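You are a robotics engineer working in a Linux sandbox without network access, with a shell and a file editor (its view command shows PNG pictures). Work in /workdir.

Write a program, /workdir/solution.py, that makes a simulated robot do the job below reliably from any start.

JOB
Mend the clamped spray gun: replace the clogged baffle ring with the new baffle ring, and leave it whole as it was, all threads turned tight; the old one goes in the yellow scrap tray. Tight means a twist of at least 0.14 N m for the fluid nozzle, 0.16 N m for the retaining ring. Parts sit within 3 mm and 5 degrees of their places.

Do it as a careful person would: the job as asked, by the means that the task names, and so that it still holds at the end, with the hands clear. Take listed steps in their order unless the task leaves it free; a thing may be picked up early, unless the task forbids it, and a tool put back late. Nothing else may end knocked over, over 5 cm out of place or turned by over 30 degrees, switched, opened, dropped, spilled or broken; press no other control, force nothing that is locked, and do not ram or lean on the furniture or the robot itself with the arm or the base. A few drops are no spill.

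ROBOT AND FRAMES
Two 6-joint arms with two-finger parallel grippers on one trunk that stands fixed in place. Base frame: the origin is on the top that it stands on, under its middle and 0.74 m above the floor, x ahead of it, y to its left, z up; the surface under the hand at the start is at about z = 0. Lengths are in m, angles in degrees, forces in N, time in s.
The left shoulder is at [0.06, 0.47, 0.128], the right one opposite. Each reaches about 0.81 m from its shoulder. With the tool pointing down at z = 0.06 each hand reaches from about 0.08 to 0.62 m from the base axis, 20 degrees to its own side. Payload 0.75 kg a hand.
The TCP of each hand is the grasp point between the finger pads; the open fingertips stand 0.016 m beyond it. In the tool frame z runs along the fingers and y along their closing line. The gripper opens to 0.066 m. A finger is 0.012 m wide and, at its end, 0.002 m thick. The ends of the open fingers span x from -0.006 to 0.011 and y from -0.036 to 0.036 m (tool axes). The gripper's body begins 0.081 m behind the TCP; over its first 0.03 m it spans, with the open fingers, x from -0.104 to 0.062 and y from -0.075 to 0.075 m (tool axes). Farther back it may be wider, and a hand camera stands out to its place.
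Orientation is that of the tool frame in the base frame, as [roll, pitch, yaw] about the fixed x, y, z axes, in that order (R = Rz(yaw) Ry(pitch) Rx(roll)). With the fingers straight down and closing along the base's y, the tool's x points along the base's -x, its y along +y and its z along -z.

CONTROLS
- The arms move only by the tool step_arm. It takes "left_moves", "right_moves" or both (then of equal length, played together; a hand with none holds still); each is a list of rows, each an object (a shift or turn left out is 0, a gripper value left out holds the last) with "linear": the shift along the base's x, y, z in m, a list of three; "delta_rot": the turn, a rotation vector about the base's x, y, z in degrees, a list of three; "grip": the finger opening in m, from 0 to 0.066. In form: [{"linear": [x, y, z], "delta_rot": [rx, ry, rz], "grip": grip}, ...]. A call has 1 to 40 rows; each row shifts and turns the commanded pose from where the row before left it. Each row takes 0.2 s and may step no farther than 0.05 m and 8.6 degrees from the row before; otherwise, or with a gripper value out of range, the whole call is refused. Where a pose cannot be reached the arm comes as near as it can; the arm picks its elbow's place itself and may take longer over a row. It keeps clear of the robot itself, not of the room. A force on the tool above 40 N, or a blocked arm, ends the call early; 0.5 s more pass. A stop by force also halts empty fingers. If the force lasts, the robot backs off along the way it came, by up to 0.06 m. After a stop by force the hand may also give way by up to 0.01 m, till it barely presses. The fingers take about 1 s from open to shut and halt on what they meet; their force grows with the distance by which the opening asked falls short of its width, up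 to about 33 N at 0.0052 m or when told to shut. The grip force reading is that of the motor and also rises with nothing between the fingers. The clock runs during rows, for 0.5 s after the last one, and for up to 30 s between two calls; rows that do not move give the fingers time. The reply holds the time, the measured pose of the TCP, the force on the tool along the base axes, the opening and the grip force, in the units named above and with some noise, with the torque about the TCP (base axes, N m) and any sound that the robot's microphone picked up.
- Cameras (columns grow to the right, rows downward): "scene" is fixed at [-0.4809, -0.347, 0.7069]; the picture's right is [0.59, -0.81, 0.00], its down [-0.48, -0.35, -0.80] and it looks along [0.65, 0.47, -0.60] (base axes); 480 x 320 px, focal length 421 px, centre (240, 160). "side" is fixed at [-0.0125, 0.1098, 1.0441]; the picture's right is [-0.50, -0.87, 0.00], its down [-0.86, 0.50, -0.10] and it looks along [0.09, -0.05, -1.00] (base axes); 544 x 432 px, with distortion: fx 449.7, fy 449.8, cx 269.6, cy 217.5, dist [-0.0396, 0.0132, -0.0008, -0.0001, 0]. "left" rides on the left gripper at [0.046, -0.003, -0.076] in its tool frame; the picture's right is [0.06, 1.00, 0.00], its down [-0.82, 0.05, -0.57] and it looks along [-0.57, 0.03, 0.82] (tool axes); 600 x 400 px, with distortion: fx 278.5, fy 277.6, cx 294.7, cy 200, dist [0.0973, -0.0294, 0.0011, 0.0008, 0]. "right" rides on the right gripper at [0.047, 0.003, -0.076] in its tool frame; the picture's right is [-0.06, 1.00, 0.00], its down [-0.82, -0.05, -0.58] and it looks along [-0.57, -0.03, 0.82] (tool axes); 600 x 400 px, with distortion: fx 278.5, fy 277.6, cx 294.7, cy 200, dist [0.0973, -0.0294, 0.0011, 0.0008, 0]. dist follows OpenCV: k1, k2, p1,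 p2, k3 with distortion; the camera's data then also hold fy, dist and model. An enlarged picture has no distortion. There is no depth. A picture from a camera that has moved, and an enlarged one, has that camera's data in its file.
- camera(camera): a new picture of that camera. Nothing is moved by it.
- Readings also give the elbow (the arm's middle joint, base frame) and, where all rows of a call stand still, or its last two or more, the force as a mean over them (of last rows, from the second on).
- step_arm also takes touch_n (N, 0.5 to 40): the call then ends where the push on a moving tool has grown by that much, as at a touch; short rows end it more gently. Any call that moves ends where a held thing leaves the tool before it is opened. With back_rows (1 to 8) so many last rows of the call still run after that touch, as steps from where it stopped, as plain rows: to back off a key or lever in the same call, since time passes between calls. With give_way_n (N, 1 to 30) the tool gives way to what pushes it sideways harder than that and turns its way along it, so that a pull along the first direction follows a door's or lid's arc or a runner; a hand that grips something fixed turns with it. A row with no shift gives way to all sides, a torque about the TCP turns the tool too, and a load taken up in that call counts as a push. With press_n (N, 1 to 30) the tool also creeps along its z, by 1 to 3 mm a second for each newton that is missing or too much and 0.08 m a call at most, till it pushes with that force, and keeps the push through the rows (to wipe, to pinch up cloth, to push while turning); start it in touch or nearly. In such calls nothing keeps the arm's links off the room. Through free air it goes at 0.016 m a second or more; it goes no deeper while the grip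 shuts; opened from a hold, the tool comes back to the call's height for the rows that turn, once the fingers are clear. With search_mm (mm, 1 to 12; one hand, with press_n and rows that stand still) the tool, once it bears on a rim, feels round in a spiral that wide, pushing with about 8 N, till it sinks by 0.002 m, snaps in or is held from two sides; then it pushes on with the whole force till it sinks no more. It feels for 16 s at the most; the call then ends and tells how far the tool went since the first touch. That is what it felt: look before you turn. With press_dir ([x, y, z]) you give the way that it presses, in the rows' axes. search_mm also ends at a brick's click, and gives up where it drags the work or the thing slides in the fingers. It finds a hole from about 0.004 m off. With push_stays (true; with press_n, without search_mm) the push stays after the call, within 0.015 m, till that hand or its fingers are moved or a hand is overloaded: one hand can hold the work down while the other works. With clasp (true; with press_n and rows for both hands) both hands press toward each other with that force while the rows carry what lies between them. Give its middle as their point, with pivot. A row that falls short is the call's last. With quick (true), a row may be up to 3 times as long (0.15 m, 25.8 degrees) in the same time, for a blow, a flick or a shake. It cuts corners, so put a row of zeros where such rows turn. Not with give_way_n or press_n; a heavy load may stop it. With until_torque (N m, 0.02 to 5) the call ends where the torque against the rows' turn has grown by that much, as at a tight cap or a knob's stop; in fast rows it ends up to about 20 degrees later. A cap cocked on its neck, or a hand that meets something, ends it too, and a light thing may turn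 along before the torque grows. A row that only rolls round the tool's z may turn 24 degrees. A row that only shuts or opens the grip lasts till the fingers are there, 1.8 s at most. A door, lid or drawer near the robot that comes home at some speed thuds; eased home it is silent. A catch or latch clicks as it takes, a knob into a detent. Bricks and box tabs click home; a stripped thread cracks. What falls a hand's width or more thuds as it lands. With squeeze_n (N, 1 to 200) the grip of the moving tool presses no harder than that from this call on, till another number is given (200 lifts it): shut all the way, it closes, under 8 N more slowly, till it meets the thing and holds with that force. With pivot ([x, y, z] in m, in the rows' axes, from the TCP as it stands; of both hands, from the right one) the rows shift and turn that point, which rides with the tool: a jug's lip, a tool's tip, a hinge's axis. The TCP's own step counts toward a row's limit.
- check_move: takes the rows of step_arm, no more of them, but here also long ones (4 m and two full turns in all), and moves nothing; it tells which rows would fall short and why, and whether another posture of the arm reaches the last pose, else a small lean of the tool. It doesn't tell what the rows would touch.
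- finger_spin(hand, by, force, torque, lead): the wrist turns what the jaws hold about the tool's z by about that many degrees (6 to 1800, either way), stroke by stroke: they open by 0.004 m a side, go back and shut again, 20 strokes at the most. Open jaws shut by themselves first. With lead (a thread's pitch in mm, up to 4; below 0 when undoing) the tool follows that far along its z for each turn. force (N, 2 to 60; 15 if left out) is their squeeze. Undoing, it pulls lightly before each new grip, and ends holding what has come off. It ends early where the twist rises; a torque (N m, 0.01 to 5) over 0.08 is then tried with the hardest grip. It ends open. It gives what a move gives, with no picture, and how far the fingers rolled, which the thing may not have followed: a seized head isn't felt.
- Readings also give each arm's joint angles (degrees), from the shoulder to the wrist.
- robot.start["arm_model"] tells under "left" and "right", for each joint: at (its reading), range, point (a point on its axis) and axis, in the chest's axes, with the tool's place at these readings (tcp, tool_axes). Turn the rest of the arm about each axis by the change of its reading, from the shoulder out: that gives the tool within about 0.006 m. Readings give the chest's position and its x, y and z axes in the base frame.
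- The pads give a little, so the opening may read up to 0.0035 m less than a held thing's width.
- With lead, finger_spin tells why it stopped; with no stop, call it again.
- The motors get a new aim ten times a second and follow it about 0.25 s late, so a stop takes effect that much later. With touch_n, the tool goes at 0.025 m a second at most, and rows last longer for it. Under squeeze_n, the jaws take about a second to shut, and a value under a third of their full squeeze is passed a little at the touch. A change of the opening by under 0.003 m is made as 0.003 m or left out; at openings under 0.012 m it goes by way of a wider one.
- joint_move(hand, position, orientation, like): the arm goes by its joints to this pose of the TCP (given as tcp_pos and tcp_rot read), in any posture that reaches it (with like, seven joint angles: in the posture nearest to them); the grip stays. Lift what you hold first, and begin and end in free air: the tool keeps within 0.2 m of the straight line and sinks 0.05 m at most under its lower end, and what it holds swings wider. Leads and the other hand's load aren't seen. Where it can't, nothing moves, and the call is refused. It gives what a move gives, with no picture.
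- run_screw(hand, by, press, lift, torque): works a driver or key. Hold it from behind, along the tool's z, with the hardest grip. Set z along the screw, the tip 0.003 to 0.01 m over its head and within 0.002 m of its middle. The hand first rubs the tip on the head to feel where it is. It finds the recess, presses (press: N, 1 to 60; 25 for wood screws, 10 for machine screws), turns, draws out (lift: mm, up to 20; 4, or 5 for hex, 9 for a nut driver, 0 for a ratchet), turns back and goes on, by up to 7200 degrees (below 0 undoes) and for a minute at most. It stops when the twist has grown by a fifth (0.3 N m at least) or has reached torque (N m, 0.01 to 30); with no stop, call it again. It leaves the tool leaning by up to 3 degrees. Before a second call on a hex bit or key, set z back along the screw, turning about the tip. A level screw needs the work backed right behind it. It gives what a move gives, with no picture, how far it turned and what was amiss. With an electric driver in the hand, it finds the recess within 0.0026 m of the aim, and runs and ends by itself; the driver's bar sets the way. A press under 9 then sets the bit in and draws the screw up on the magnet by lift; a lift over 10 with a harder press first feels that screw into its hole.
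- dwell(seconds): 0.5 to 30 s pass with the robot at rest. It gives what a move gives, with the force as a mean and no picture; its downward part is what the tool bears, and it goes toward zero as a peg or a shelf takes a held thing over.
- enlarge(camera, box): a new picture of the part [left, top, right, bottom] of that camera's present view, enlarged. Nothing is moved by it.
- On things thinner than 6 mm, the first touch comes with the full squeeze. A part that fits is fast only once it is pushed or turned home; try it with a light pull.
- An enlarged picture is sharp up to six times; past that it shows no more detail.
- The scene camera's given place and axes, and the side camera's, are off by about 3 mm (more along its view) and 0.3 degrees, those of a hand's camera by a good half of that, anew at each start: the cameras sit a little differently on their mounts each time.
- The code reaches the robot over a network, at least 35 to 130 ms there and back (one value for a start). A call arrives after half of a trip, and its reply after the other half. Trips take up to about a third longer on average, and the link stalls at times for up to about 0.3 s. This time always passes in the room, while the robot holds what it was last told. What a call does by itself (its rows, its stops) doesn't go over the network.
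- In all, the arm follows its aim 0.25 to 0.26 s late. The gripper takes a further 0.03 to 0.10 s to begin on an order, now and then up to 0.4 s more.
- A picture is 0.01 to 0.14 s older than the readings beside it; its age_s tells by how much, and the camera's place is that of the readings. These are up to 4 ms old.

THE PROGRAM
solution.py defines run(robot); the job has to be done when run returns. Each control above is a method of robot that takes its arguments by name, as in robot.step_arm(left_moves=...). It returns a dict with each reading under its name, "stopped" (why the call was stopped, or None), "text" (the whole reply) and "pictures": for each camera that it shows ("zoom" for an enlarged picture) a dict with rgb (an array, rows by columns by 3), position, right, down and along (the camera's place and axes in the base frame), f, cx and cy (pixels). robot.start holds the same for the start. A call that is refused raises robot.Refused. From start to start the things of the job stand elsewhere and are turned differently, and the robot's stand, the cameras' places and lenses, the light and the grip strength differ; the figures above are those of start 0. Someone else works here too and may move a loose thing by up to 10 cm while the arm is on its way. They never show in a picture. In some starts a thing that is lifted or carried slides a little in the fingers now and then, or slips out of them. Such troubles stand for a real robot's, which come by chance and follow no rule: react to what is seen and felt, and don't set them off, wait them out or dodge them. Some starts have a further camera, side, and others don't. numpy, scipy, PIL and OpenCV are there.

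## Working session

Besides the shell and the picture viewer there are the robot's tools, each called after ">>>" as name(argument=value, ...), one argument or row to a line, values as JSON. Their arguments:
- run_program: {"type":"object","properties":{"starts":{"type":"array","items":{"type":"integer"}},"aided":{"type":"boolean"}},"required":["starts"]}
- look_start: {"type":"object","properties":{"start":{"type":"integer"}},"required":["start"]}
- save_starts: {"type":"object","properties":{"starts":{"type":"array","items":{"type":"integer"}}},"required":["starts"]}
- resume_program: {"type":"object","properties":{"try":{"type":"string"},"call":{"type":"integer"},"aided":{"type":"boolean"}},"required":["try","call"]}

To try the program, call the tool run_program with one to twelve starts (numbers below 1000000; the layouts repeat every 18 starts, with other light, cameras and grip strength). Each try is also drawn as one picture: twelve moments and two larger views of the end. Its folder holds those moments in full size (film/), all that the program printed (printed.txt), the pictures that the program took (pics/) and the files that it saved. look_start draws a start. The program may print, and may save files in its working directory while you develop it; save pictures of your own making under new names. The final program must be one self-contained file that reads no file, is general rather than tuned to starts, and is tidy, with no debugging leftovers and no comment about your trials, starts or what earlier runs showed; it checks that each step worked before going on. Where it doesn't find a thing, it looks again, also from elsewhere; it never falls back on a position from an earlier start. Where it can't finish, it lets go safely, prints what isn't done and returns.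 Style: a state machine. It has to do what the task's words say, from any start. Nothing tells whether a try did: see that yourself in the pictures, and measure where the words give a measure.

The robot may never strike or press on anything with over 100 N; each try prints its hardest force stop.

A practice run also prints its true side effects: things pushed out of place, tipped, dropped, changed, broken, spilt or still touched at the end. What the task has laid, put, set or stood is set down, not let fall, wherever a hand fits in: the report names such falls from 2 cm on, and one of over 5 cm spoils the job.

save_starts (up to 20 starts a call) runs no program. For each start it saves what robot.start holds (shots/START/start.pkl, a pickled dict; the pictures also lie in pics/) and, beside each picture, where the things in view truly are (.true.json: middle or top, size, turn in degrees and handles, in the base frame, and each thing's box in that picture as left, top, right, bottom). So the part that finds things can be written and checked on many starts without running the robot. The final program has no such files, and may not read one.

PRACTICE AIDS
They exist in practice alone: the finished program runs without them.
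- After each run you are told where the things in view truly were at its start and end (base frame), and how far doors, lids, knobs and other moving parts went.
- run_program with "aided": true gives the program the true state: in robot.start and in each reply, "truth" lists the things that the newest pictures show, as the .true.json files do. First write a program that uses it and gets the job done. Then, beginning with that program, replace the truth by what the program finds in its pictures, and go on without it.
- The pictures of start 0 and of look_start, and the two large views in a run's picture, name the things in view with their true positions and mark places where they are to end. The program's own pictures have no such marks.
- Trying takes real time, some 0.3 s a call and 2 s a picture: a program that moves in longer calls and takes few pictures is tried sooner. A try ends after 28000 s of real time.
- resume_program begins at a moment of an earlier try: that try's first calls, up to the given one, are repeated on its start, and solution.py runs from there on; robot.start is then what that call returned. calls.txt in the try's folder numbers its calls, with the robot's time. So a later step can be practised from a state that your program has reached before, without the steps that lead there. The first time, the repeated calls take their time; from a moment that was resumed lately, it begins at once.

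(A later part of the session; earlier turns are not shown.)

```bash
cd /workdir && ls && wc -l src/*.py dev_foot.py && cat build.sh && cat src/a_head.py src/b_arm.py
```

```text
__pycache__
an1.py
ba.py
build.sh
cache
chk1.py
dev.py
dev_foot.py
dev_survey.py
devkit.py
fit1.py
geo.py
kp.py
montage.py
pics
plot.py
prof.py
runs
shots
solution.py
src
start0
state16.pkl
surv.py
t1.py
t10.py
t11.py
t12.py
t13.py
t14.py
t15.py
t16.py
t17.py
t2.py
t3.py
t4.py
t5.py
t6.py
t7.py
t8.py
t9.py
topd.py
view
xp.py
   74 src/a_head.py
  303 src/b_arm.py
   82 src/c_view.py
  141 src/d_calib.py
  208 src/e_fit.py
   67 src/f_parts.py
  172 src/g_bench.py
  425 src/h_job.py
   67 dev_foot.py
 1539 total
#!/bin/bash
cd /workdir; cat src/*.py > solution.py; [ "$1" = final ] || cat dev_foot.py >> solution.py; python3 -m py_compile solution.py && wc -l solution.py
"""Mend the clamped spray gun: change its baffle ring and put the nose together again."""
import cv2
import numpy as np
import scipy.sparse as sparse
from scipy.spatial.transform import Rotation

UP = np.array([0.0, 0.0, 1.0])
MM = 0.001
FINGERTIP = 0.016       # how far the fingers' ends stand beyond the TCP


class Trouble(Exception):
    """The job cannot go on."""


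class Setback(Exception):
    """A step did not work, but may after a fresh look."""


# ---------------------------------------------------------------- geometry

def turn(vector):
    return Rotation.from_rotvec(vector).as_matrix()


def turn_of(matrix):
    return Rotation.from_matrix(matrix).as_rotvec()


def unit(v):
    return v / np.linalg.norm(v, axis=-1, keepdims=True)


def nearest_rotation(matrix):
    u, _, v = np.linalg.svd(matrix)
    return u @ v


def cross_matrix(v):
    return np.cross(np.eye(3), v[..., None, :])


def wrap(angle, period=360.0):
    return (angle + period / 2) % period - period / 2


def heading(degrees):
    return np.array([np.cos(np.radians(degrees)), np.sin(np.radians(degrees)), 0.0])


def angle_between(a, b):
    return float(np.degrees(np.arctan2(np.linalg.norm(np.cross(a, b)), np.dot(a, b))))


def swing(a, b):
    """The shortest rotation that takes direction a to direction b."""
    axis = np.cross(a, b)
    size = np.linalg.norm(axis)
    return np.eye(3) if size < 1e-9 else turn(axis / size * np.radians(angle_between(a, b)))


def pointing_down(yaw):
    """Tool axes with the fingers straight down and the hand camera looking toward that heading."""
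    return turn(UP * np.radians(yaw)) @ np.diag([-1.0, 1.0, -1.0])


def yaw_of(axes):
    """The heading of the hand camera once the tool is set upright."""
    across = swing(axes[:, 2], -UP) @ axes[:, 1]
    return float(np.degrees(np.arctan2(-across[0], across[1])))


def at(xy, z):
    return np.array([xy[0], xy[1], z], float)


# ---------------------------------------------------------------- the arms

class Arm:
    """One arm: its kinematics, what calibration adds to them, and motion that allows for joint friction.

    `q` are the joint readings, `pose()` is where the tool truly is and `aim` is what the motors were
    last told. `slack` tells where each aim lies within the band in which friction holds its joint still.
    """

    JOINTS = [0, 1, 3, 4, 5, 6]
    ROW_SHIFT, ROW_TURN = 0.03, 7.0
    CRUISE = 0.22           # the height of the TCP from place to place
    ELBOW_ROOM = 0.03       # how far an elbow may stand out sideways beyond its shoulder

    def __init__(self, robot, name):
        self.robot, self.name = robot, name
        model = robot.start['arm_model'][name]
        chest = np.array(robot.start['chest position'])
        self.q_home = np.radians(model['at'])[self.JOINTS]
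        self.limits = np.radians(model['range'])[self.JOINTS]
        self.points = np.array(model['point'])[self.JOINTS] + chest
        self.axes = unit(np.array(model['axis'])[self.JOINTS])
        self.home = np.array(model['tcp']) + chest, nearest_rotation(np.array(model['tool_axes']).T)
        picture = self.lens = robot.start['pictures'][name]
        self.mount = (self.home[1].T @ (picture['position'] - self.home[0]), self.home[1].T @ camera_axes(picture))
        self.errors = np.zeros(14)      # joint offsets, camera shift and turn, sag of shoulder and elbow
        self.bias = np.zeros(6)
        self.top_colour, self.fingers = np.ones(3), None
        self.q = self.q_home.copy()
        self.read(robot.start)
        self.lose_aim()

    # -- kinematics

    def chain(self, q):
        """Tool position and axes, and each joint's point and axis, at these angles."""
        rot, shift, points, axes = np.eye(3), np.zeros(3), [], []
        for point, axis, joint in zip(self.points, self.axes, turn(self.axes * (q - self.q_home)[:, None])):
            points.append(rot @ point + shift)
            axes.append(rot @ axis)
            shift = shift + rot @ (point - joint @ point)
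            rot = rot @ joint
        return rot @ self.home[0] + shift, rot @ self.home[1], np.array(points), np.array(axes)

    def inverse(self, position, axes, q):
        q = q.copy()
        for _ in range(40):
            p, r, points, joint_axes = self.chain(q)
            miss = np.r_[position - p, turn_of(axes @ r.T)]
            if np.abs(miss).max() < 1e-6:
                return q
            jac = np.vstack([np.cross(joint_axes, p - points).T, joint_axes.T])
            step = np.linalg.solve(jac.T @ jac + 1e-7 * np.eye(6), jac.T @ miss)
            q += step * min(1.0, 0.4 / np.abs(step).max())
        return None

    def load(self, q):
        """Rough gravity torques on the shoulder and the elbow."""
        p, r, points, axes = self.chain(q)
        masses = np.array([1.0, 0.3, 0.8, 0.4, 0.8])
        places = np.array([(points[1] + points[2]) / 2, points[2], points[3], points[4], p - 0.12 * r[:, 2]])
        return np.array([-9.81 * masses[k:] @ np.cross(places[k:] - points[j], UP) @ axes[j] for j, k in ((1, 0), (2, 2))])

    def true_angles(self, q):
        return q + self.errors[:6] + np.r_[0, self.errors[12:] * self.load(q), 0, 0, 0]

    def pose(self, q=None):
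        return self.chain(self.true_angles(self.q if q is None else q))[:2]

    def camera_pose(self, q):
        p, r = self.pose(q)
        return p + r @ (self.mount[0] + self.errors[6:9]), r @ turn(self.errors[9:12]) @ self.mount[1]

    def angles_for(self, position, axes, near):
        """The readings at which the tool truly has this pose, or None where it is out of reach."""
        true = self.inverse(position, axes, self.true_angles(near))
        if true is None:
            return None
        q = true - (self.true_angles(true) - true)
        margin = np.radians([3, 3, 3, 3, 1.5, 3])
        return q if np.all((q > self.limits[:, 0] + margin) & (q < self.limits[:, 1] - margin)) else None

    def rough_angles(self, position, axes):
        """Angles from which to seek those of a pose in which the fingers point more or less downward."""
        ahead = self.bearing(position)
        return self.q_home + np.radians([wrap(ahead - self.bearing(self.home[0])), 0, 0, 0, 0, 0]) * np.sign(self.axes[0, 2]) + np.radians(
            [0, 0, 0, 0, 0, self.roll_of(position, axes) - self.roll_of(*self.home)]) * np.sign(self.axes[5, 2])

    def friction(self, q):
        """How far each joint hangs beyond its aim, and half the width of the band in which it sticks."""
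        shoulder, elbow = self.load(q)
        return (np.radians([0, 0.14 * shoulder, 0.06 * elbow, 0, 0, 0]) + self.bias,
                np.radians([0.12, 0.5 + 0.05 * abs(shoulder), 0.5, 0.15, 0.3, 0.15]))

    # -- talking to the robot

    def read(self, reply):
        self.reply = reply
        guess = np.radians(reply[self.name + '_joint angles'])[self.JOINTS]
        axes = Rotation.from_euler('xyz', reply[self.name + '_tcp_rot'], degrees=True).as_matrix()
        exact = self.inverse(np.array(reply[self.name + '_tcp_pos']), axes, guess)
        self.q = guess if exact is None or np.abs(exact - guess).max() > 0.01 else (exact + guess) / 2
        self.opening = reply[self.name + '_opening']

    def lose_aim(self):
        """After a stop the motors' aim is only known to be near the arm."""
        self.aim, self.slack, self.aim_known = self.q - self.friction(self.q)[0], np.zeros(6), False

    def fix_aim(self):
        """In free air: give the motors an aim that is known exactly."""
        if not self.aim_known:
            p, r = self.chain(self.aim)[:2]
            self.read(self.robot.joint_move(hand=self.name, position=p.tolist(), like=self.reply[self.name + '_joint angles'],
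                                            orientation=Rotation.from_matrix(r).as_euler('xyz', degrees=True).tolist()))
            self.aim_known = not self.reply['stopped']
            self.track(True)

    def track(self, free):
        hang, band = self.friction(self.q)
        lead = self.aim + hang - self.q
        self.slack = np.clip(lead, -1.4 * band, 1.4 * band)
        if free:
            self.bias = np.clip(self.bias - (lead - self.slack), -0.02, 0.02)

    def send(self, aims, grip=None, free=True, row_turn=8.0):
        """Take the motors' aim through these joint angles. `free`: nothing touches the hand."""
        before, (p0, r0), rows = self.aim, self.chain(self.aim)[:2], []
        for aim in aims:
            p, r = self.chain(aim)[:2]
            angle = max(np.linalg.norm(turn_of(r @ r0.T)), abs(aim[5] - before[5]))
            count = 1 + int(max(np.linalg.norm(p - p0) / 0.045, np.degrees(angle) / row_turn))
            for q in np.linspace(before, aim, count + 1)[1:]:
                p, r = self.chain(q)[:2]
                rows.append({'linear': (p - p0).tolist(), 'delta_rot': np.degrees(turn_of(r @ r0.T)).tolist()})
                p0, r0 = p, r
            before = aim
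        if grip is not None:
            rows[0]['grip'] = float(grip)
        for first in range(0, len(rows), 40):
            self.step(rows[first:first + 40])
        self.aim = np.array(aims[-1])
        self.track(free)

    def step(self, rows):
        self.read(self.robot.step_arm(**{self.name + '_moves': rows}))
        if self.reply['stopped']:
            self.lose_aim()
            raise Setback('the %s arm was stopped: %s' % (self.name, self.reply['stopped']))

    # -- motion

    def bearing(self, position):
        """The heading from the shoulder to a place."""
        return float(np.degrees(np.arctan2(*(position - self.points[0])[1::-1])))

    def roll_of(self, position, axes):
        """How far the last joint is from the middle of its range in a pose."""
        return wrap(yaw_of(axes) - self.bearing(position))

    def elbow_out(self, q):
        """How far the elbow stands out sideways beyond the room that it is given."""
        shoulder = self.points[0, 1]
        return np.sign(shoulder) * (self.chain(q)[2][2, 1] - shoulder) - self.ELBOW_ROOM

    def leaning(self, position, axes, near):
        """Angles for this pose, with the hand leaning away from the shoulder as far as the elbow needs it."""
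        hinge = unit(np.cross(UP, position - self.points[0]))
        for degrees in np.arange(0, 40, 1.5):
            q = self.angles_for(position, turn(hinge * np.radians(degrees)) @ axes, near)
            if q is None or self.elbow_out(q) <= 0:
                break
        return q

    def line(self, poses, step, may_lean):
        """Joint angles along straight lines through these true poses, or None if one is out of reach."""
        (p0, r0), q, path = self.pose(), self.q, []
        for p1, r1 in poses:
            spin = self.roll_of(p1, r1) - self.roll_of(p0, r0) + wrap(self.bearing(p1) - self.bearing(p0))
            lean = turn_of(r1 @ (turn(UP * np.radians(spin)) @ r0).T)
            count = np.ceil(max(np.linalg.norm(p1 - p0) / step, 1,
                                np.hypot(spin, np.degrees(np.linalg.norm(lean))) / self.ROW_TURN))
            for t in np.arange(1, count + 1) / count:
                axes = turn(t * lean) @ turn(UP * np.radians(t * spin)) @ r0
                q = (self.leaning if may_lean else self.angles_for)(p0 + t * (p1 - p0), axes, q)
                if q is None:
                    return None
                path.append(q)
            p0, r0 = p1, r1
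        return path

    def follow(self, path, grip=None, free=True):
        """Lead each joint along the path by its friction, so that the tool itself keeps to the path."""
        aims, before, slack = [], self.q, self.slack
        for q in path:
            hang, band = self.friction(q)
            slack = np.clip(slack + 6 * (q - before), -band, band)
            if not aims:
                aims.append(before - self.friction(before)[0] + slack)
            aims.append(q - hang + slack)
            before = q
        self.send(aims, grip, free)

    def move(self, *poses, step=ROW_SHIFT, grip=None, free=True, may_lean=False):
        path = self.line(poses, step, may_lean)
        if path is None:
            raise Setback('the %s arm cannot reach %s' % (self.name, np.round(poses[-1][0], 3)))
        self.follow(path, grip, free)

    def travel(self, position, axes, grip=None):
        """Go up, over to the place with the fingers down and on a way that bends round the mast, and down to the pose."""
        self.fix_aim()
        p, r = self.pose()
        start, end = at(p, max(p[2], self.CRUISE)), at(position, max(position[2], self.CRUISE))
        radius = max((np.hypot(*p[:2]) + np.hypot(*position[:2])) / 2, 0.17)
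        bend = at(unit(unit(p[:2]) + unit(position[:2])) * radius, (start[2] + end[2]) / 2)
        half_way = pointing_down(self.bearing(bend) + (self.roll_of(p, r) + self.roll_of(position, axes)) / 2)
        poses = [(start, pointing_down(yaw_of(r))), (bend, half_way), (end, pointing_down(yaw_of(axes))), (position, axes)]
        self.move(*(poses if np.linalg.norm(end - start) > 0.08 else poses[:1] + poses[2:]), grip=grip, may_lean=True)

    def shift(self, by, step, free=False, may_lean=False):
        position, axes = self.pose()
        self.move((position + by, axes), step=step, free=free, may_lean=may_lean)

    def miss(self, position, axes):
        p, r = self.pose()
        return position - p, np.degrees(turn_of(axes @ r.T))

    def settle(self, position, axes, across=0.5 * MM, along=1.0 * MM, degrees=0.7, tries=14):
        """Nudge the joints till the tool is that near to the pose. The allowance widens with each nudge."""
        for attempt in range(tries + 1):
            shift, twist = self.miss(position, axes)
            depth = shift @ axes[:, 2]
            excess = max(np.linalg.norm(shift - depth * axes[:, 2]) / across, abs(depth) / along,
                         np.linalg.norm(twist) / degrees)
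            if excess < 1 + max(0, attempt - 5) / 8 or attempt == tries:
                return excess < 2.5
            p, r, points, joint_axes = self.chain(self.true_angles(self.q))
            weights = np.r_[[1 / across] * 2, 1 / along, [1 / np.radians(degrees)] * 3]
            jac = np.vstack([r.T @ np.cross(joint_axes, p - points).T, joint_axes.T]) * weights[:, None]
            wanted = np.r_[r.T @ shift, np.radians(twist)] * weights
            step = self.fewest_joints(jac, wanted)
            hang, band = self.friction(self.q + step)
            aim = self.q + step - hang + np.where(step == 0, 0.5 * self.slack, np.sign(step) * band)
            aim += np.where(step * self.slack > 0, np.sign(step) * np.maximum(np.abs(self.slack) - band, 0), 0)
            count = int(np.abs(aim - self.aim).max() / np.radians(1.0)) + 1
            self.send(np.linspace(self.aim, aim, count + 1)[1:])

    @staticmethod
    def fewest_joints(jac, wanted):
        """A correction that leaves alone the joints it can do without, since a joint that slips, jumps."""
        used = list(range(6))
        while len(used) > 1:
            trials = [[j for j in used if j != out] for out in used]
            rests = [np.linalg.norm(wanted - jac[:, t] @ np.linalg.lstsq(jac[:, t], wanted, rcond=None)[0]) for t in trials]
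            if min(rests) > 0.55:
                break
            used = trials[int(np.argmin(rests))]
        step = np.zeros(6)
        step[used] = np.linalg.lstsq(jac[:, used], wanted, rcond=None)[0]
        return step

    def relax(self, free=True):
        """Set the aim so that no joint pulls either way."""
        self.send([self.q - self.friction(self.q)[0]], free=free)

    def grip(self, opening):
        self.step([{'grip': float(opening)}])
        self.track(False)

    def roll(self, degrees, row_turn=20.0):
        """Turn the last joint alone, counter-clockwise as seen from above."""
        change = np.eye(6)[5] * np.radians(degrees) * np.sign(self.chain(self.q)[3][5] @ UP)
        self.send([self.aim + change], free=False, row_turn=row_turn + 0.1)

    def twist(self):
        """The torque with which something resists a clockwise turn of the hand."""
        return float(np.array(self.reply[self.name + '_wrist_torque']) @ -self.chain(self.q)[1][:, 2])

    # -- the hand camera

    def look(self, box=None):
        """A picture from the hand camera, or an enlarged part of it, placed where the camera truly is."""
        if box is None:
            picture = self.robot.camera(camera=self.name)['pictures'][self.name]
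        else:
            picture = self.robot.enlarge(camera=self.name, box=box)['pictures']['zoom']
        axes = camera_axes(picture) @ self.mount[1].T
        q = self.inverse(picture['position'] - axes @ self.mount[0], axes, self.q)
        view = View(picture, self, self.q if q is None else q)
        if box is None and self.fingers is not None:
            view.hidden = self.fingers
        return view

    def look_closely(self, point, radius):
        """An enlarged picture of all that is within that radius of a point, or None if it is out of view."""
        view = View(self.lens, self, self.q)
        middle = view.pixels(point)
        half = np.array([1.5, 1.0]) * radius * view.focal[0] / np.linalg.norm(point - view.position)
        if not view.inside(middle, 10):
            return None
        return self.look([int(v) for v in (*np.maximum(middle - half, 0), *np.minimum(middle + half, view.size))])
```

```bash
cd /workdir && cat src/h_job.py
```

```text
# ---------------------------------------------------------------- the job

ASIDE, SOCKETED, SCRAPPED, FITTED = 'laid aside', 'stood in the socket', 'put in the scrap tray', 'fitted'
STEPS = [(RETAINER, ASIDE), (CAP, ASIDE), (NOZZLE, SOCKETED), (OLD_BAFFLE, SCRAPPED),
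         (NEW_BAFFLE, FITTED), (NOZZLE, FITTED), (CAP, FITTED), (RETAINER, FITTED)]
LIES_OVER = {OLD_BAFFLE: (HEAD, 0.0), NEW_BAFFLE: (HEAD, 0.0), NOZZLE: (NEW_BAFFLE, NEW_BAFFLE.seat),
             CAP: (NOZZLE, NOZZLE.seat), RETAINER: (CAP, CAP.seat)}

# Places of the hands for looking round and for waiting: x, y, z and the heading of the camera.
SURVEY = {'left': [(0.22, 0.22, 0.32, 0), (0.16, 0.12, 0.30, -25), (0.16, 0.04, 0.24, 0), (0.16, 0.04, 0.24, -45),
                   (0.18, 0.12, 0.26, -85), (0.25, 0.16, 0.30, -130), (0.26, 0.22, 0.30, -175), (0.13, 0.21, 0.25, -175),
                   (0.20, 0.20, 0.24, -120), (0.14, 0.21, 0.22, -50), (0.06, 0.20, 0.22, 0), (0.11, 0.20, 0.24, 80),
                   (0.12, 0.12, 0.23, 45), (0.17, 0.06, 0.25, 80), (0.17, 0.02, 0.24, 40), (0.19, 0.25, 0.28, 20)],
          'right': [(0.22, -0.22, 0.32, 0), (0.06, -0.20, 0.24, 0), (0.12, -0.20, 0.22, 45), (0.18, -0.12, 0.26, 85),
                    (0.16, -0.03, 0.24, 45), (0.16, -0.02, 0.24, 0), (0.16, -0.05, 0.25, -45), (0.15, -0.10, 0.27, -70),
                    (0.10, -0.19, 0.26, -70)]}
LOOKOUTS = {'left': [(0.06, 0.20, 0.24, 0), (0.16, 0.14, 0.25, -60), (0.20, 0.21, 0.25, -150), (0.13, 0.16, 0.24, 70)],
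            'right': [(0.06, -0.20, 0.24, 0), (0.16, -0.14, 0.25, 60), (0.20, -0.21, 0.25, 150), (0.13, -0.16, 0.24, -70)]}
WAITING = {'left': (0.20, 0.27, 0.27, 0), 'right': (0.24, -0.31, 0.32, 0)}

WIDE_OPEN = 0.066
HOVER = 0.035           # how far the hand stands back from a grasp for a look
STROKE = 316            # degrees that the wrist turns between two grips
MOST_SETBACKS = 8       # in one step of the job


def station(x, y, z, yaw):
    return np.array([x, y, z]), pointing_down(yaw)


class Mender:
    """The state machine. Each state is a method that returns the next one, or None at the end."""

    def __init__(self, robot):
        self.robot = robot
        self.left, self.right = Arm(robot, 'left'), Arm(robot, 'right')
        self.steps = list(STEPS)
        self.arm, self.bench, self.horns, self.tray = self.left, None, None, None
        self.seen = None        # the last sighting of the part of this step
        self.hold = None        # how it sits in the fingers, while it is free in the hand
        self.target = None      # where it is to be set down
        self.setbacks = 0

    @property
    def part(self):
        return self.steps[0][0]

    @property
    def goal(self):
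        return self.steps[0][1]

    def run(self):
        state = self.survey
        while state:
            try:
                state = state()
            except (Setback, self.robot.Refused) as setback:
                print('Setback:', setback)
                self.setbacks += 1
                state = self.recover if self.setbacks <= MOST_SETBACKS else self.give_up
            except Trouble as trouble:
                print('Trouble:', trouble)
                state = self.give_up

    # -- looking

    def sight(self, guess, reach=8 * MM, least=0.45):
        """A close look for a thing that is about where a guess has it."""
        view = self.arm.look_closely(guess.middle, guess.shape.radius + reach + 6 * MM)
        return view and best_fit([guess], [view], reach, 0.005, 6, least)

    def sight_part(self, guess):
        self.seen = self.sight(guess)
        if self.seen is None:
            self.seen = guess
            raise Setback('the %s is not where it was expected' % self.part.name)

    def check_hold(self):
        """See that the part is still in the hand, and how it sits there."""
        if not self.grips():
            raise Setback('the %s has left the fingers' % self.part.name)
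        pose, grip = self.arm.pose(), self.hold.world(self.part.tip * UP)
        slid = [Sighting(self.part, grip + tip @ (self.hold.foot - grip) + slide * UP, tip @ self.hold.axes).carried(*pose)
                for slide in (0, 3 * MM, 6 * MM) for tip in turn(np.radians([[0, 0, 0], [0, -12, 0], [0, 12, 0]]))]
        view = self.arm.look_closely(slid[0].middle, self.part.radius + 0.014)
        seen = best_fit(slid, [view], 0.008, 0.005, 10, 0.45)
        if seen is not None:
            self.hold = seen.in_tool(*pose)

    def look(self):
        """A wide picture, without what the hand holds."""
        view = self.arm.look()
        if self.hold is not None:
            outline = np.vstack([circle(self.part.radius, z, 16)[:, :3] for z in (0, self.part.height)])
            view.hide(self.hold.carried(*self.arm.pose()).world(outline))
        return view

    def look_round(self):
        """Look over this arm's side of the top from several places, which differ with each setback."""
        views = []
        for x, y, z, yaw in LOOKOUTS[self.arm.name]:
            self.arm.travel(*station(x, y, z, yaw + wrap(20 * self.setbacks, 60)), grip=None if self.hold else WIDE_OPEN)
            views.append(self.look())
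        self.bench.update(views)
        self.tray = find_tray(views) if self.arm is self.right else self.tray
        return views

    def shows_all_round(self, paint, place, radius):
        """Whether a fresh picture has that paint all round a place."""
        disc = place + np.array([circle(share * radius, 0.0, 24)[:, :3] for share in (0.2, 0.4, 0.6, 0.8, 1.0)])
        colours = self.look().colours(disc).reshape(-1, 3)
        colours = colours[~np.isnan(colours[:, 0])]
        return len(colours) > 20 and np.mean(paint(colours)) > 0.9

    def seat(self, part, rise=0.0):
        """A part as it sits on the gun."""
        return Sighting(part, self.bench.nose + (part.seat + rise) * UP, turn(UP * np.radians(self.horns)))

    # -- handling

    def go(self, position, axes, grip=None):
        if np.linalg.norm(position - self.arm.pose()[0]) < 0.03:
            self.arm.move((position, axes), grip=grip, may_lean=True)
        else:
            self.arm.travel(position, axes, grip)

    def grips(self):
        return abs(self.arm.opening - self.part.width) < 5 * MM

    def take(self, position, axes):
        """Shut the fingers on the part from that pose."""
        self.arm.move((position, axes), step=0.005, free=False)
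        if not self.arm.settle(position, axes):
            raise Setback('the fingers do not get round the ' + self.part.name)
        self.arm.relax()
        self.arm.grip(0.0)
        if not self.grips():
            raise Setback('the fingers missed the ' + self.part.name)

    def let_go(self):
        self.arm.relax(free=False)
        self.arm.grip(self.part.opening)
        self.hold = None

    def draw_back(self, by=HOVER):
        self.arm.shift(-by * self.arm.pose()[1][:, 2], 0.006, free=True)

    def screwing_pose(self, roll, back=0.0):
        """The pose on the gun's axis in which to grip the part, with the wrist at that roll."""
        position = at(self.bench.nose, self.seen.foot[2] + self.part.tip + FINGERTIP + back)
        return position, pointing_down(self.arm.bearing(position) + roll)

    def clear_of_gun(self):
        """The height at which the part's foot is clear of what is under it on the gun."""
        under, seat = LIES_OVER[self.part]
        return self.bench.nose[2] + seat + under.height + 3 * MM

    def rise(self):
        self.arm.shift(np.clip(Arm.CRUISE - self.arm.pose()[0][2], 0, HOVER) * UP, 0.005, may_lean=True)

    def wait(self):
        self.arm.travel(*station(*WAITING[self.arm.name]), grip=WIDE_OPEN)

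    def use(self, arm):
        """Let the other arm wait out of the way."""
        if arm is not self.arm:
            self.wait()
            self.arm = arm

    def step_done(self):
        self.steps.pop(0)
        self.setbacks, self.seen = 0, None
        return self.begin_step

    # -- states

    def survey(self):
        """Look round with both hands; calibrate the arms by those pictures and find the things in them."""
        arms, views = [self.left, self.right], {}
        self.right.travel(*station(*WAITING['right']))
        for arm in arms:
            self.use(arm)
            arm.fix_aim()
            views[arm] = []
            for x, y, z, yaw in SURVEY[arm.name]:
                arm.move(station(x, y, z + 0.01 * self.setbacks, yaw + 10 * self.setbacks), may_lean=True)
                views[arm].append(arm.look())
            arm.fingers = fixed_pixels(views[arm])
            for view in views[arm]:
                view.hidden = arm.fingers
        self.use(self.left)
        cloud = calibrate(arms, views[self.left] + views[self.right])
        for arm in arms:
            arm.top_colour = arm.top_colour * np.nanmedian(seen_colours(views[arm], TOP[::3, ::3]), axis=(0, 1))
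        self.bench, self.tray = Bench(views[self.left], cloud), find_tray(views[self.right])
        ring = self.bench.find(NEW_BAFFLE, views[self.left])
        if ring is not None:
            self.bench.places[NEW_BAFFLE] = ring
        return self.study

    def study(self):
        """Measure the whole nose from three sides, so that it can be put together as it was."""
        rings, caps, self.horns = [], [], 0.0
        for roll in (100, -20, -140):
            position = self.bench.nose + 0.075 * UP
            self.go(position, pointing_down(self.arm.bearing(position) + roll))
            view = self.arm.look_closely(self.seat(CAP).middle, 0.036)
            rings.append(best_fit([self.seat(RETAINER)], [view], 0.008, 0.005, 3, 0.4))
            caps.append(best_fit([self.seat(CAP)], [view], 0.008, 0.005, 3, 0.4))
        rings, caps, self.horns = list(filter(None, rings)), list(filter(None, caps)), None
        if len(rings) < 2 or len(caps) < 2:
            raise Setback('the nose of the gun cannot be made out')
        self.bench.nose_samples = [s.foot - s.shape.seat * UP for s in rings + caps]
        self.horns = caps[0].yaw + np.median([wrap(cap.yaw - caps[0].yaw, CAP.period) for cap in caps])
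        self.setbacks = 0
        return self.begin_step

    def begin_step(self):
        if not self.steps:
            return self.finish
        self.use(self.right if self.goal == SCRAPPED else self.left)
        self.seen = self.bench.places.get(self.part) if self.goal == FITTED else self.seat(self.part)
        return self.locate if self.seen else self.search

    def locate(self):
        """Bring the hand over the part and look at it from there."""
        for _ in range(3):
            guess = self.seen
            if self.part.pitch and self.bench.on_gun(guess) and self.goal != FITTED:
                position, axes = self.screwing_pose(-STROKE / 2)
            else:
                _, position, axes = self.bench.grasp(self.arm, guess)
            hover = position - HOVER * axes[:, 2]
            self.go(hover, axes, grip=self.part.opening)
            self.seen = self.sight(guess, reach=0.014)
            if self.seen is None:
                self.seen = guess
                return self.search
            if np.linalg.norm(self.seen.foot - guess.foot) < 3 * MM and angle_between(self.seen.axes[:, 2], guess.axes[:, 2]) < 5:
                break
        if not self.bench.on_gun(self.seen):
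            self.bench.places[self.part] = self.seen
            return self.step_done() if self.goal in (ASIDE, SOCKETED) else self.pick
        if self.goal == FITTED:
            return self.verify
        return self.unscrew if self.part.pitch else self.pick

    def search(self):
        """Look for the part from one place after another."""
        self.bench.places.pop(self.part, None)
        self.seen = self.bench.find(self.part, self.look_round())
        self.setbacks += 1
        if self.seen is None or self.setbacks > MOST_SETBACKS:
            raise Setback('the %s is nowhere to be seen' % self.part.name)
        return self.locate

    def unscrew(self):
        """Turn the part stroke by stroke till a light pull takes it up."""
        for _ in range(8):
            position, axes = self.screwing_pose(-STROKE / 2)
            self.take(position, axes)
            self.arm.roll(20, 5)
            self.arm.roll(STROKE - 20)
            before = self.arm.pose()
            self.arm.shift(6 * MM * UP, 0.002)
            if self.arm.pose()[0][2] - before[0][2] > 3.5 * MM:
                self.hold = self.seen.in_tool(position, axes)
                return self.lift
            self.let_go()
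            self.arm.roll(-STROKE)
            self.sight_part(self.seen)
        raise Trouble('the %s does not come off' % self.part.name)

    def pick(self):
        _, position, axes = self.bench.grasp(self.arm, self.seen)
        planned = self.seen
        near = position - 0.014 * axes[:, 2]
        self.arm.move((position - HOVER * axes[:, 2], axes), (near, axes), step=0.008)
        self.arm.settle(near, axes, across=1 * MM, along=2 * MM, degrees=1.5)
        self.sight_part(planned)
        if np.linalg.norm(self.seen.middle - planned.middle) > 3 * MM:
            raise Setback('the %s has moved' % self.part.name)
        self.take(position + self.seen.middle - planned.middle, axes)
        self.hold = self.seen.in_tool(*self.arm.pose())
        return self.lift

    def lift(self):
        """Draw the part straight up till it is clear of what it sat on."""
        foot = self.hold.carried(*self.arm.pose()).foot
        rise = self.clear_of_gun() - foot[2] + 4 * MM if self.bench.on_gun(self.seen) else 0.025
        self.arm.shift(rise * UP, 0.004)
        self.check_hold()
        self.bench.places.pop(self.part, None)
        return self.carry

    def carry(self):
        """Bring the part over its place and see that the place is fit for it."""
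        part, yaws = self.part, range(0, 360, 15)
        if self.goal == FITTED:
            foot = self.seat(part, part.thread).foot
            yaws = self.horns + np.arange(0, 360, part.period) if len(part.marks) else yaws
            entry = self.clear_of_gun() - foot[2]
        elif self.goal == SOCKETED:
            foot, entry = self.bench.board.foot + 1 * MM * UP, SOCKET.height + 2 * MM
        elif self.goal == SCRAPPED:
            foot, entry = self.tray, 6 * MM
        else:
            foot, entry = self.bench.free_spot(self.arm, part), 6 * MM
        if foot is None:
            return self.find_place
        self.target, self.entry = self.bench.setting(self.arm, self.hold, foot, yaws), entry
        if self.goal in (ASIDE, SCRAPPED):
            self.arm.travel(*self.target.tool_pose(self.hold, 0.18))
            if not (self.shows_all_round(is_wood, foot, part.radius + 4 * MM) if self.goal == ASIDE else
                    self.shows_all_round(is_yellow, foot, 0.04)):
                return self.find_place
            self.arm.move(self.target.tool_pose(self.hold, entry + 0.03), may_lean=True)
        else:
            self.arm.travel(*self.target.tool_pose(self.hold, entry + (0.012 if self.goal == FITTED else 0.03)))
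        if self.goal == SOCKETED:
            socket = self.sight(self.bench.board, reach=0.012)
            if socket is None:
                return self.find_place
            self.target.foot = at(socket.foot, foot[2])
        self.check_hold()
        return self.lower

    def find_place(self):
        """The part's place is not as it was: look round, with the part in the hand."""
        self.look_round()
        raise Setback('the place for the %s had to be sought again' % self.part.name)

    def lower(self):
        """Let the part down by stages, and go on only while it follows."""
        arm, target = self.arm, self.target
        arm.move(target.tool_pose(self.hold, self.entry), step=0.006)
        arm.settle(*target.tool_pose(self.hold, self.entry))
        stages = np.r_[np.linspace(self.entry, 2 * MM, 2 + int(self.entry / 0.007))[1:], 0, -1.5 * MM]
        for stage in stages:
            arm.move(target.tool_pose(self.hold, stage), step=0.002, free=False)
            above = self.hold.carried(*arm.pose()).foot[2] - target.foot[2]
            if above > max(stage + 4 * MM, 2 * MM) or (stage < 0 and above > 2 * MM):
                raise Setback('the %s does not go down: it stays %.1f mm high' % (self.part.name, above / MM))
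        self.let_go()
        self.draw_back()
        self.seen = target
        return self.verify

    def verify(self):
        """See that the part sits where it was set down."""
        self.sight_part(self.seen)
        if self.goal != FITTED:
            self.bench.places[self.part] = self.seen
            return self.step_done()
        seat = self.seat(self.part)
        off = self.seen.foot - seat.foot
        askew = abs(wrap(self.seen.yaw - seat.yaw, self.part.period)) if len(self.part.marks) else 0.0
        if np.hypot(*off[:2]) > 1.8 * MM or off[2] > self.part.thread + 1.8 * MM or self.seen.tilt > 3.5 or askew > 3:
            print('The %s does not sit right yet.' % self.part.name)
            self.setbacks += 1
            return self.pick if self.setbacks <= MOST_SETBACKS else self.give_up
        return self.tighten if self.part.pitch else self.step_done()

    def tighten(self):
        """Screw the part on stroke by stroke, in small turns near its seat, till the twist is well over tight."""
        arm, part = self.arm, self.part
        arm.move(self.screwing_pose(STROKE / 2, HOVER))
        for _ in range(8):
            self.take(*self.screwing_pose(STROKE / 2))
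            arm.shift(-1.5 * MM * UP, 0.002)
            gap, turned, twists = self.seen.foot[2] - self.seat(part).foot[2], 0, [0.0] * 6
            while turned < STROKE:
                by = min(10 if gap - part.pitch * turned / 360 < 0.8 * MM or twists[-1] > 0.7 * part.tight else 40, STROKE - turned)
                arm.roll(-by, 10)
                turned += by
                twists.append(arm.twist())
                if np.mean(twists[-2:]) > 1.7 * part.tight or np.mean(twists[-6:]) > 1.3 * part.tight:
                    self.let_go()
                    self.draw_back()
                    self.sight_part(self.seat(part))
                    if self.seen.foot[2] - self.seat(part).foot[2] > 1.3 * MM:
                        raise Trouble('the %s jams above its seat' % part.name)
                    return self.step_done()
            self.let_go()
            arm.roll(STROKE)
            self.sight_part(self.seen)
        raise Trouble('the %s does not get tight' % part.name)

    def recover(self):
        """Get the hand clear, with the part if it is free in the fingers, and take up the step again."""
        if self.horns is None:
            return self.survey
        if self.hold is not None and not self.grips():
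            self.hold = None
        if self.hold is None:
            self.let_go()
        self.rise()
        self.arm.fix_aim()
        if self.hold is not None:
            return self.carry
        return self.locate if self.seen else self.search

    def give_up(self):
        print('Not done:', '; '.join('%s not %s' % (part.name, goal) for part, goal in self.steps))
        actions = [self.let_go, self.rise, self.wait]
        if self.hold is not None and self.grips():
            self.steps = [(self.part, ASIDE)]
            actions.insert(0, lambda: self.carry() == self.lower and self.lower())
        for action in actions:
            try:
                action()
            except (Setback, self.robot.Refused) as setback:
                print('While letting go:', setback)
        return None

    def finish(self):
        self.wait()
        print('Done.')
        return None


def run(robot):
    Mender(robot).run()
```

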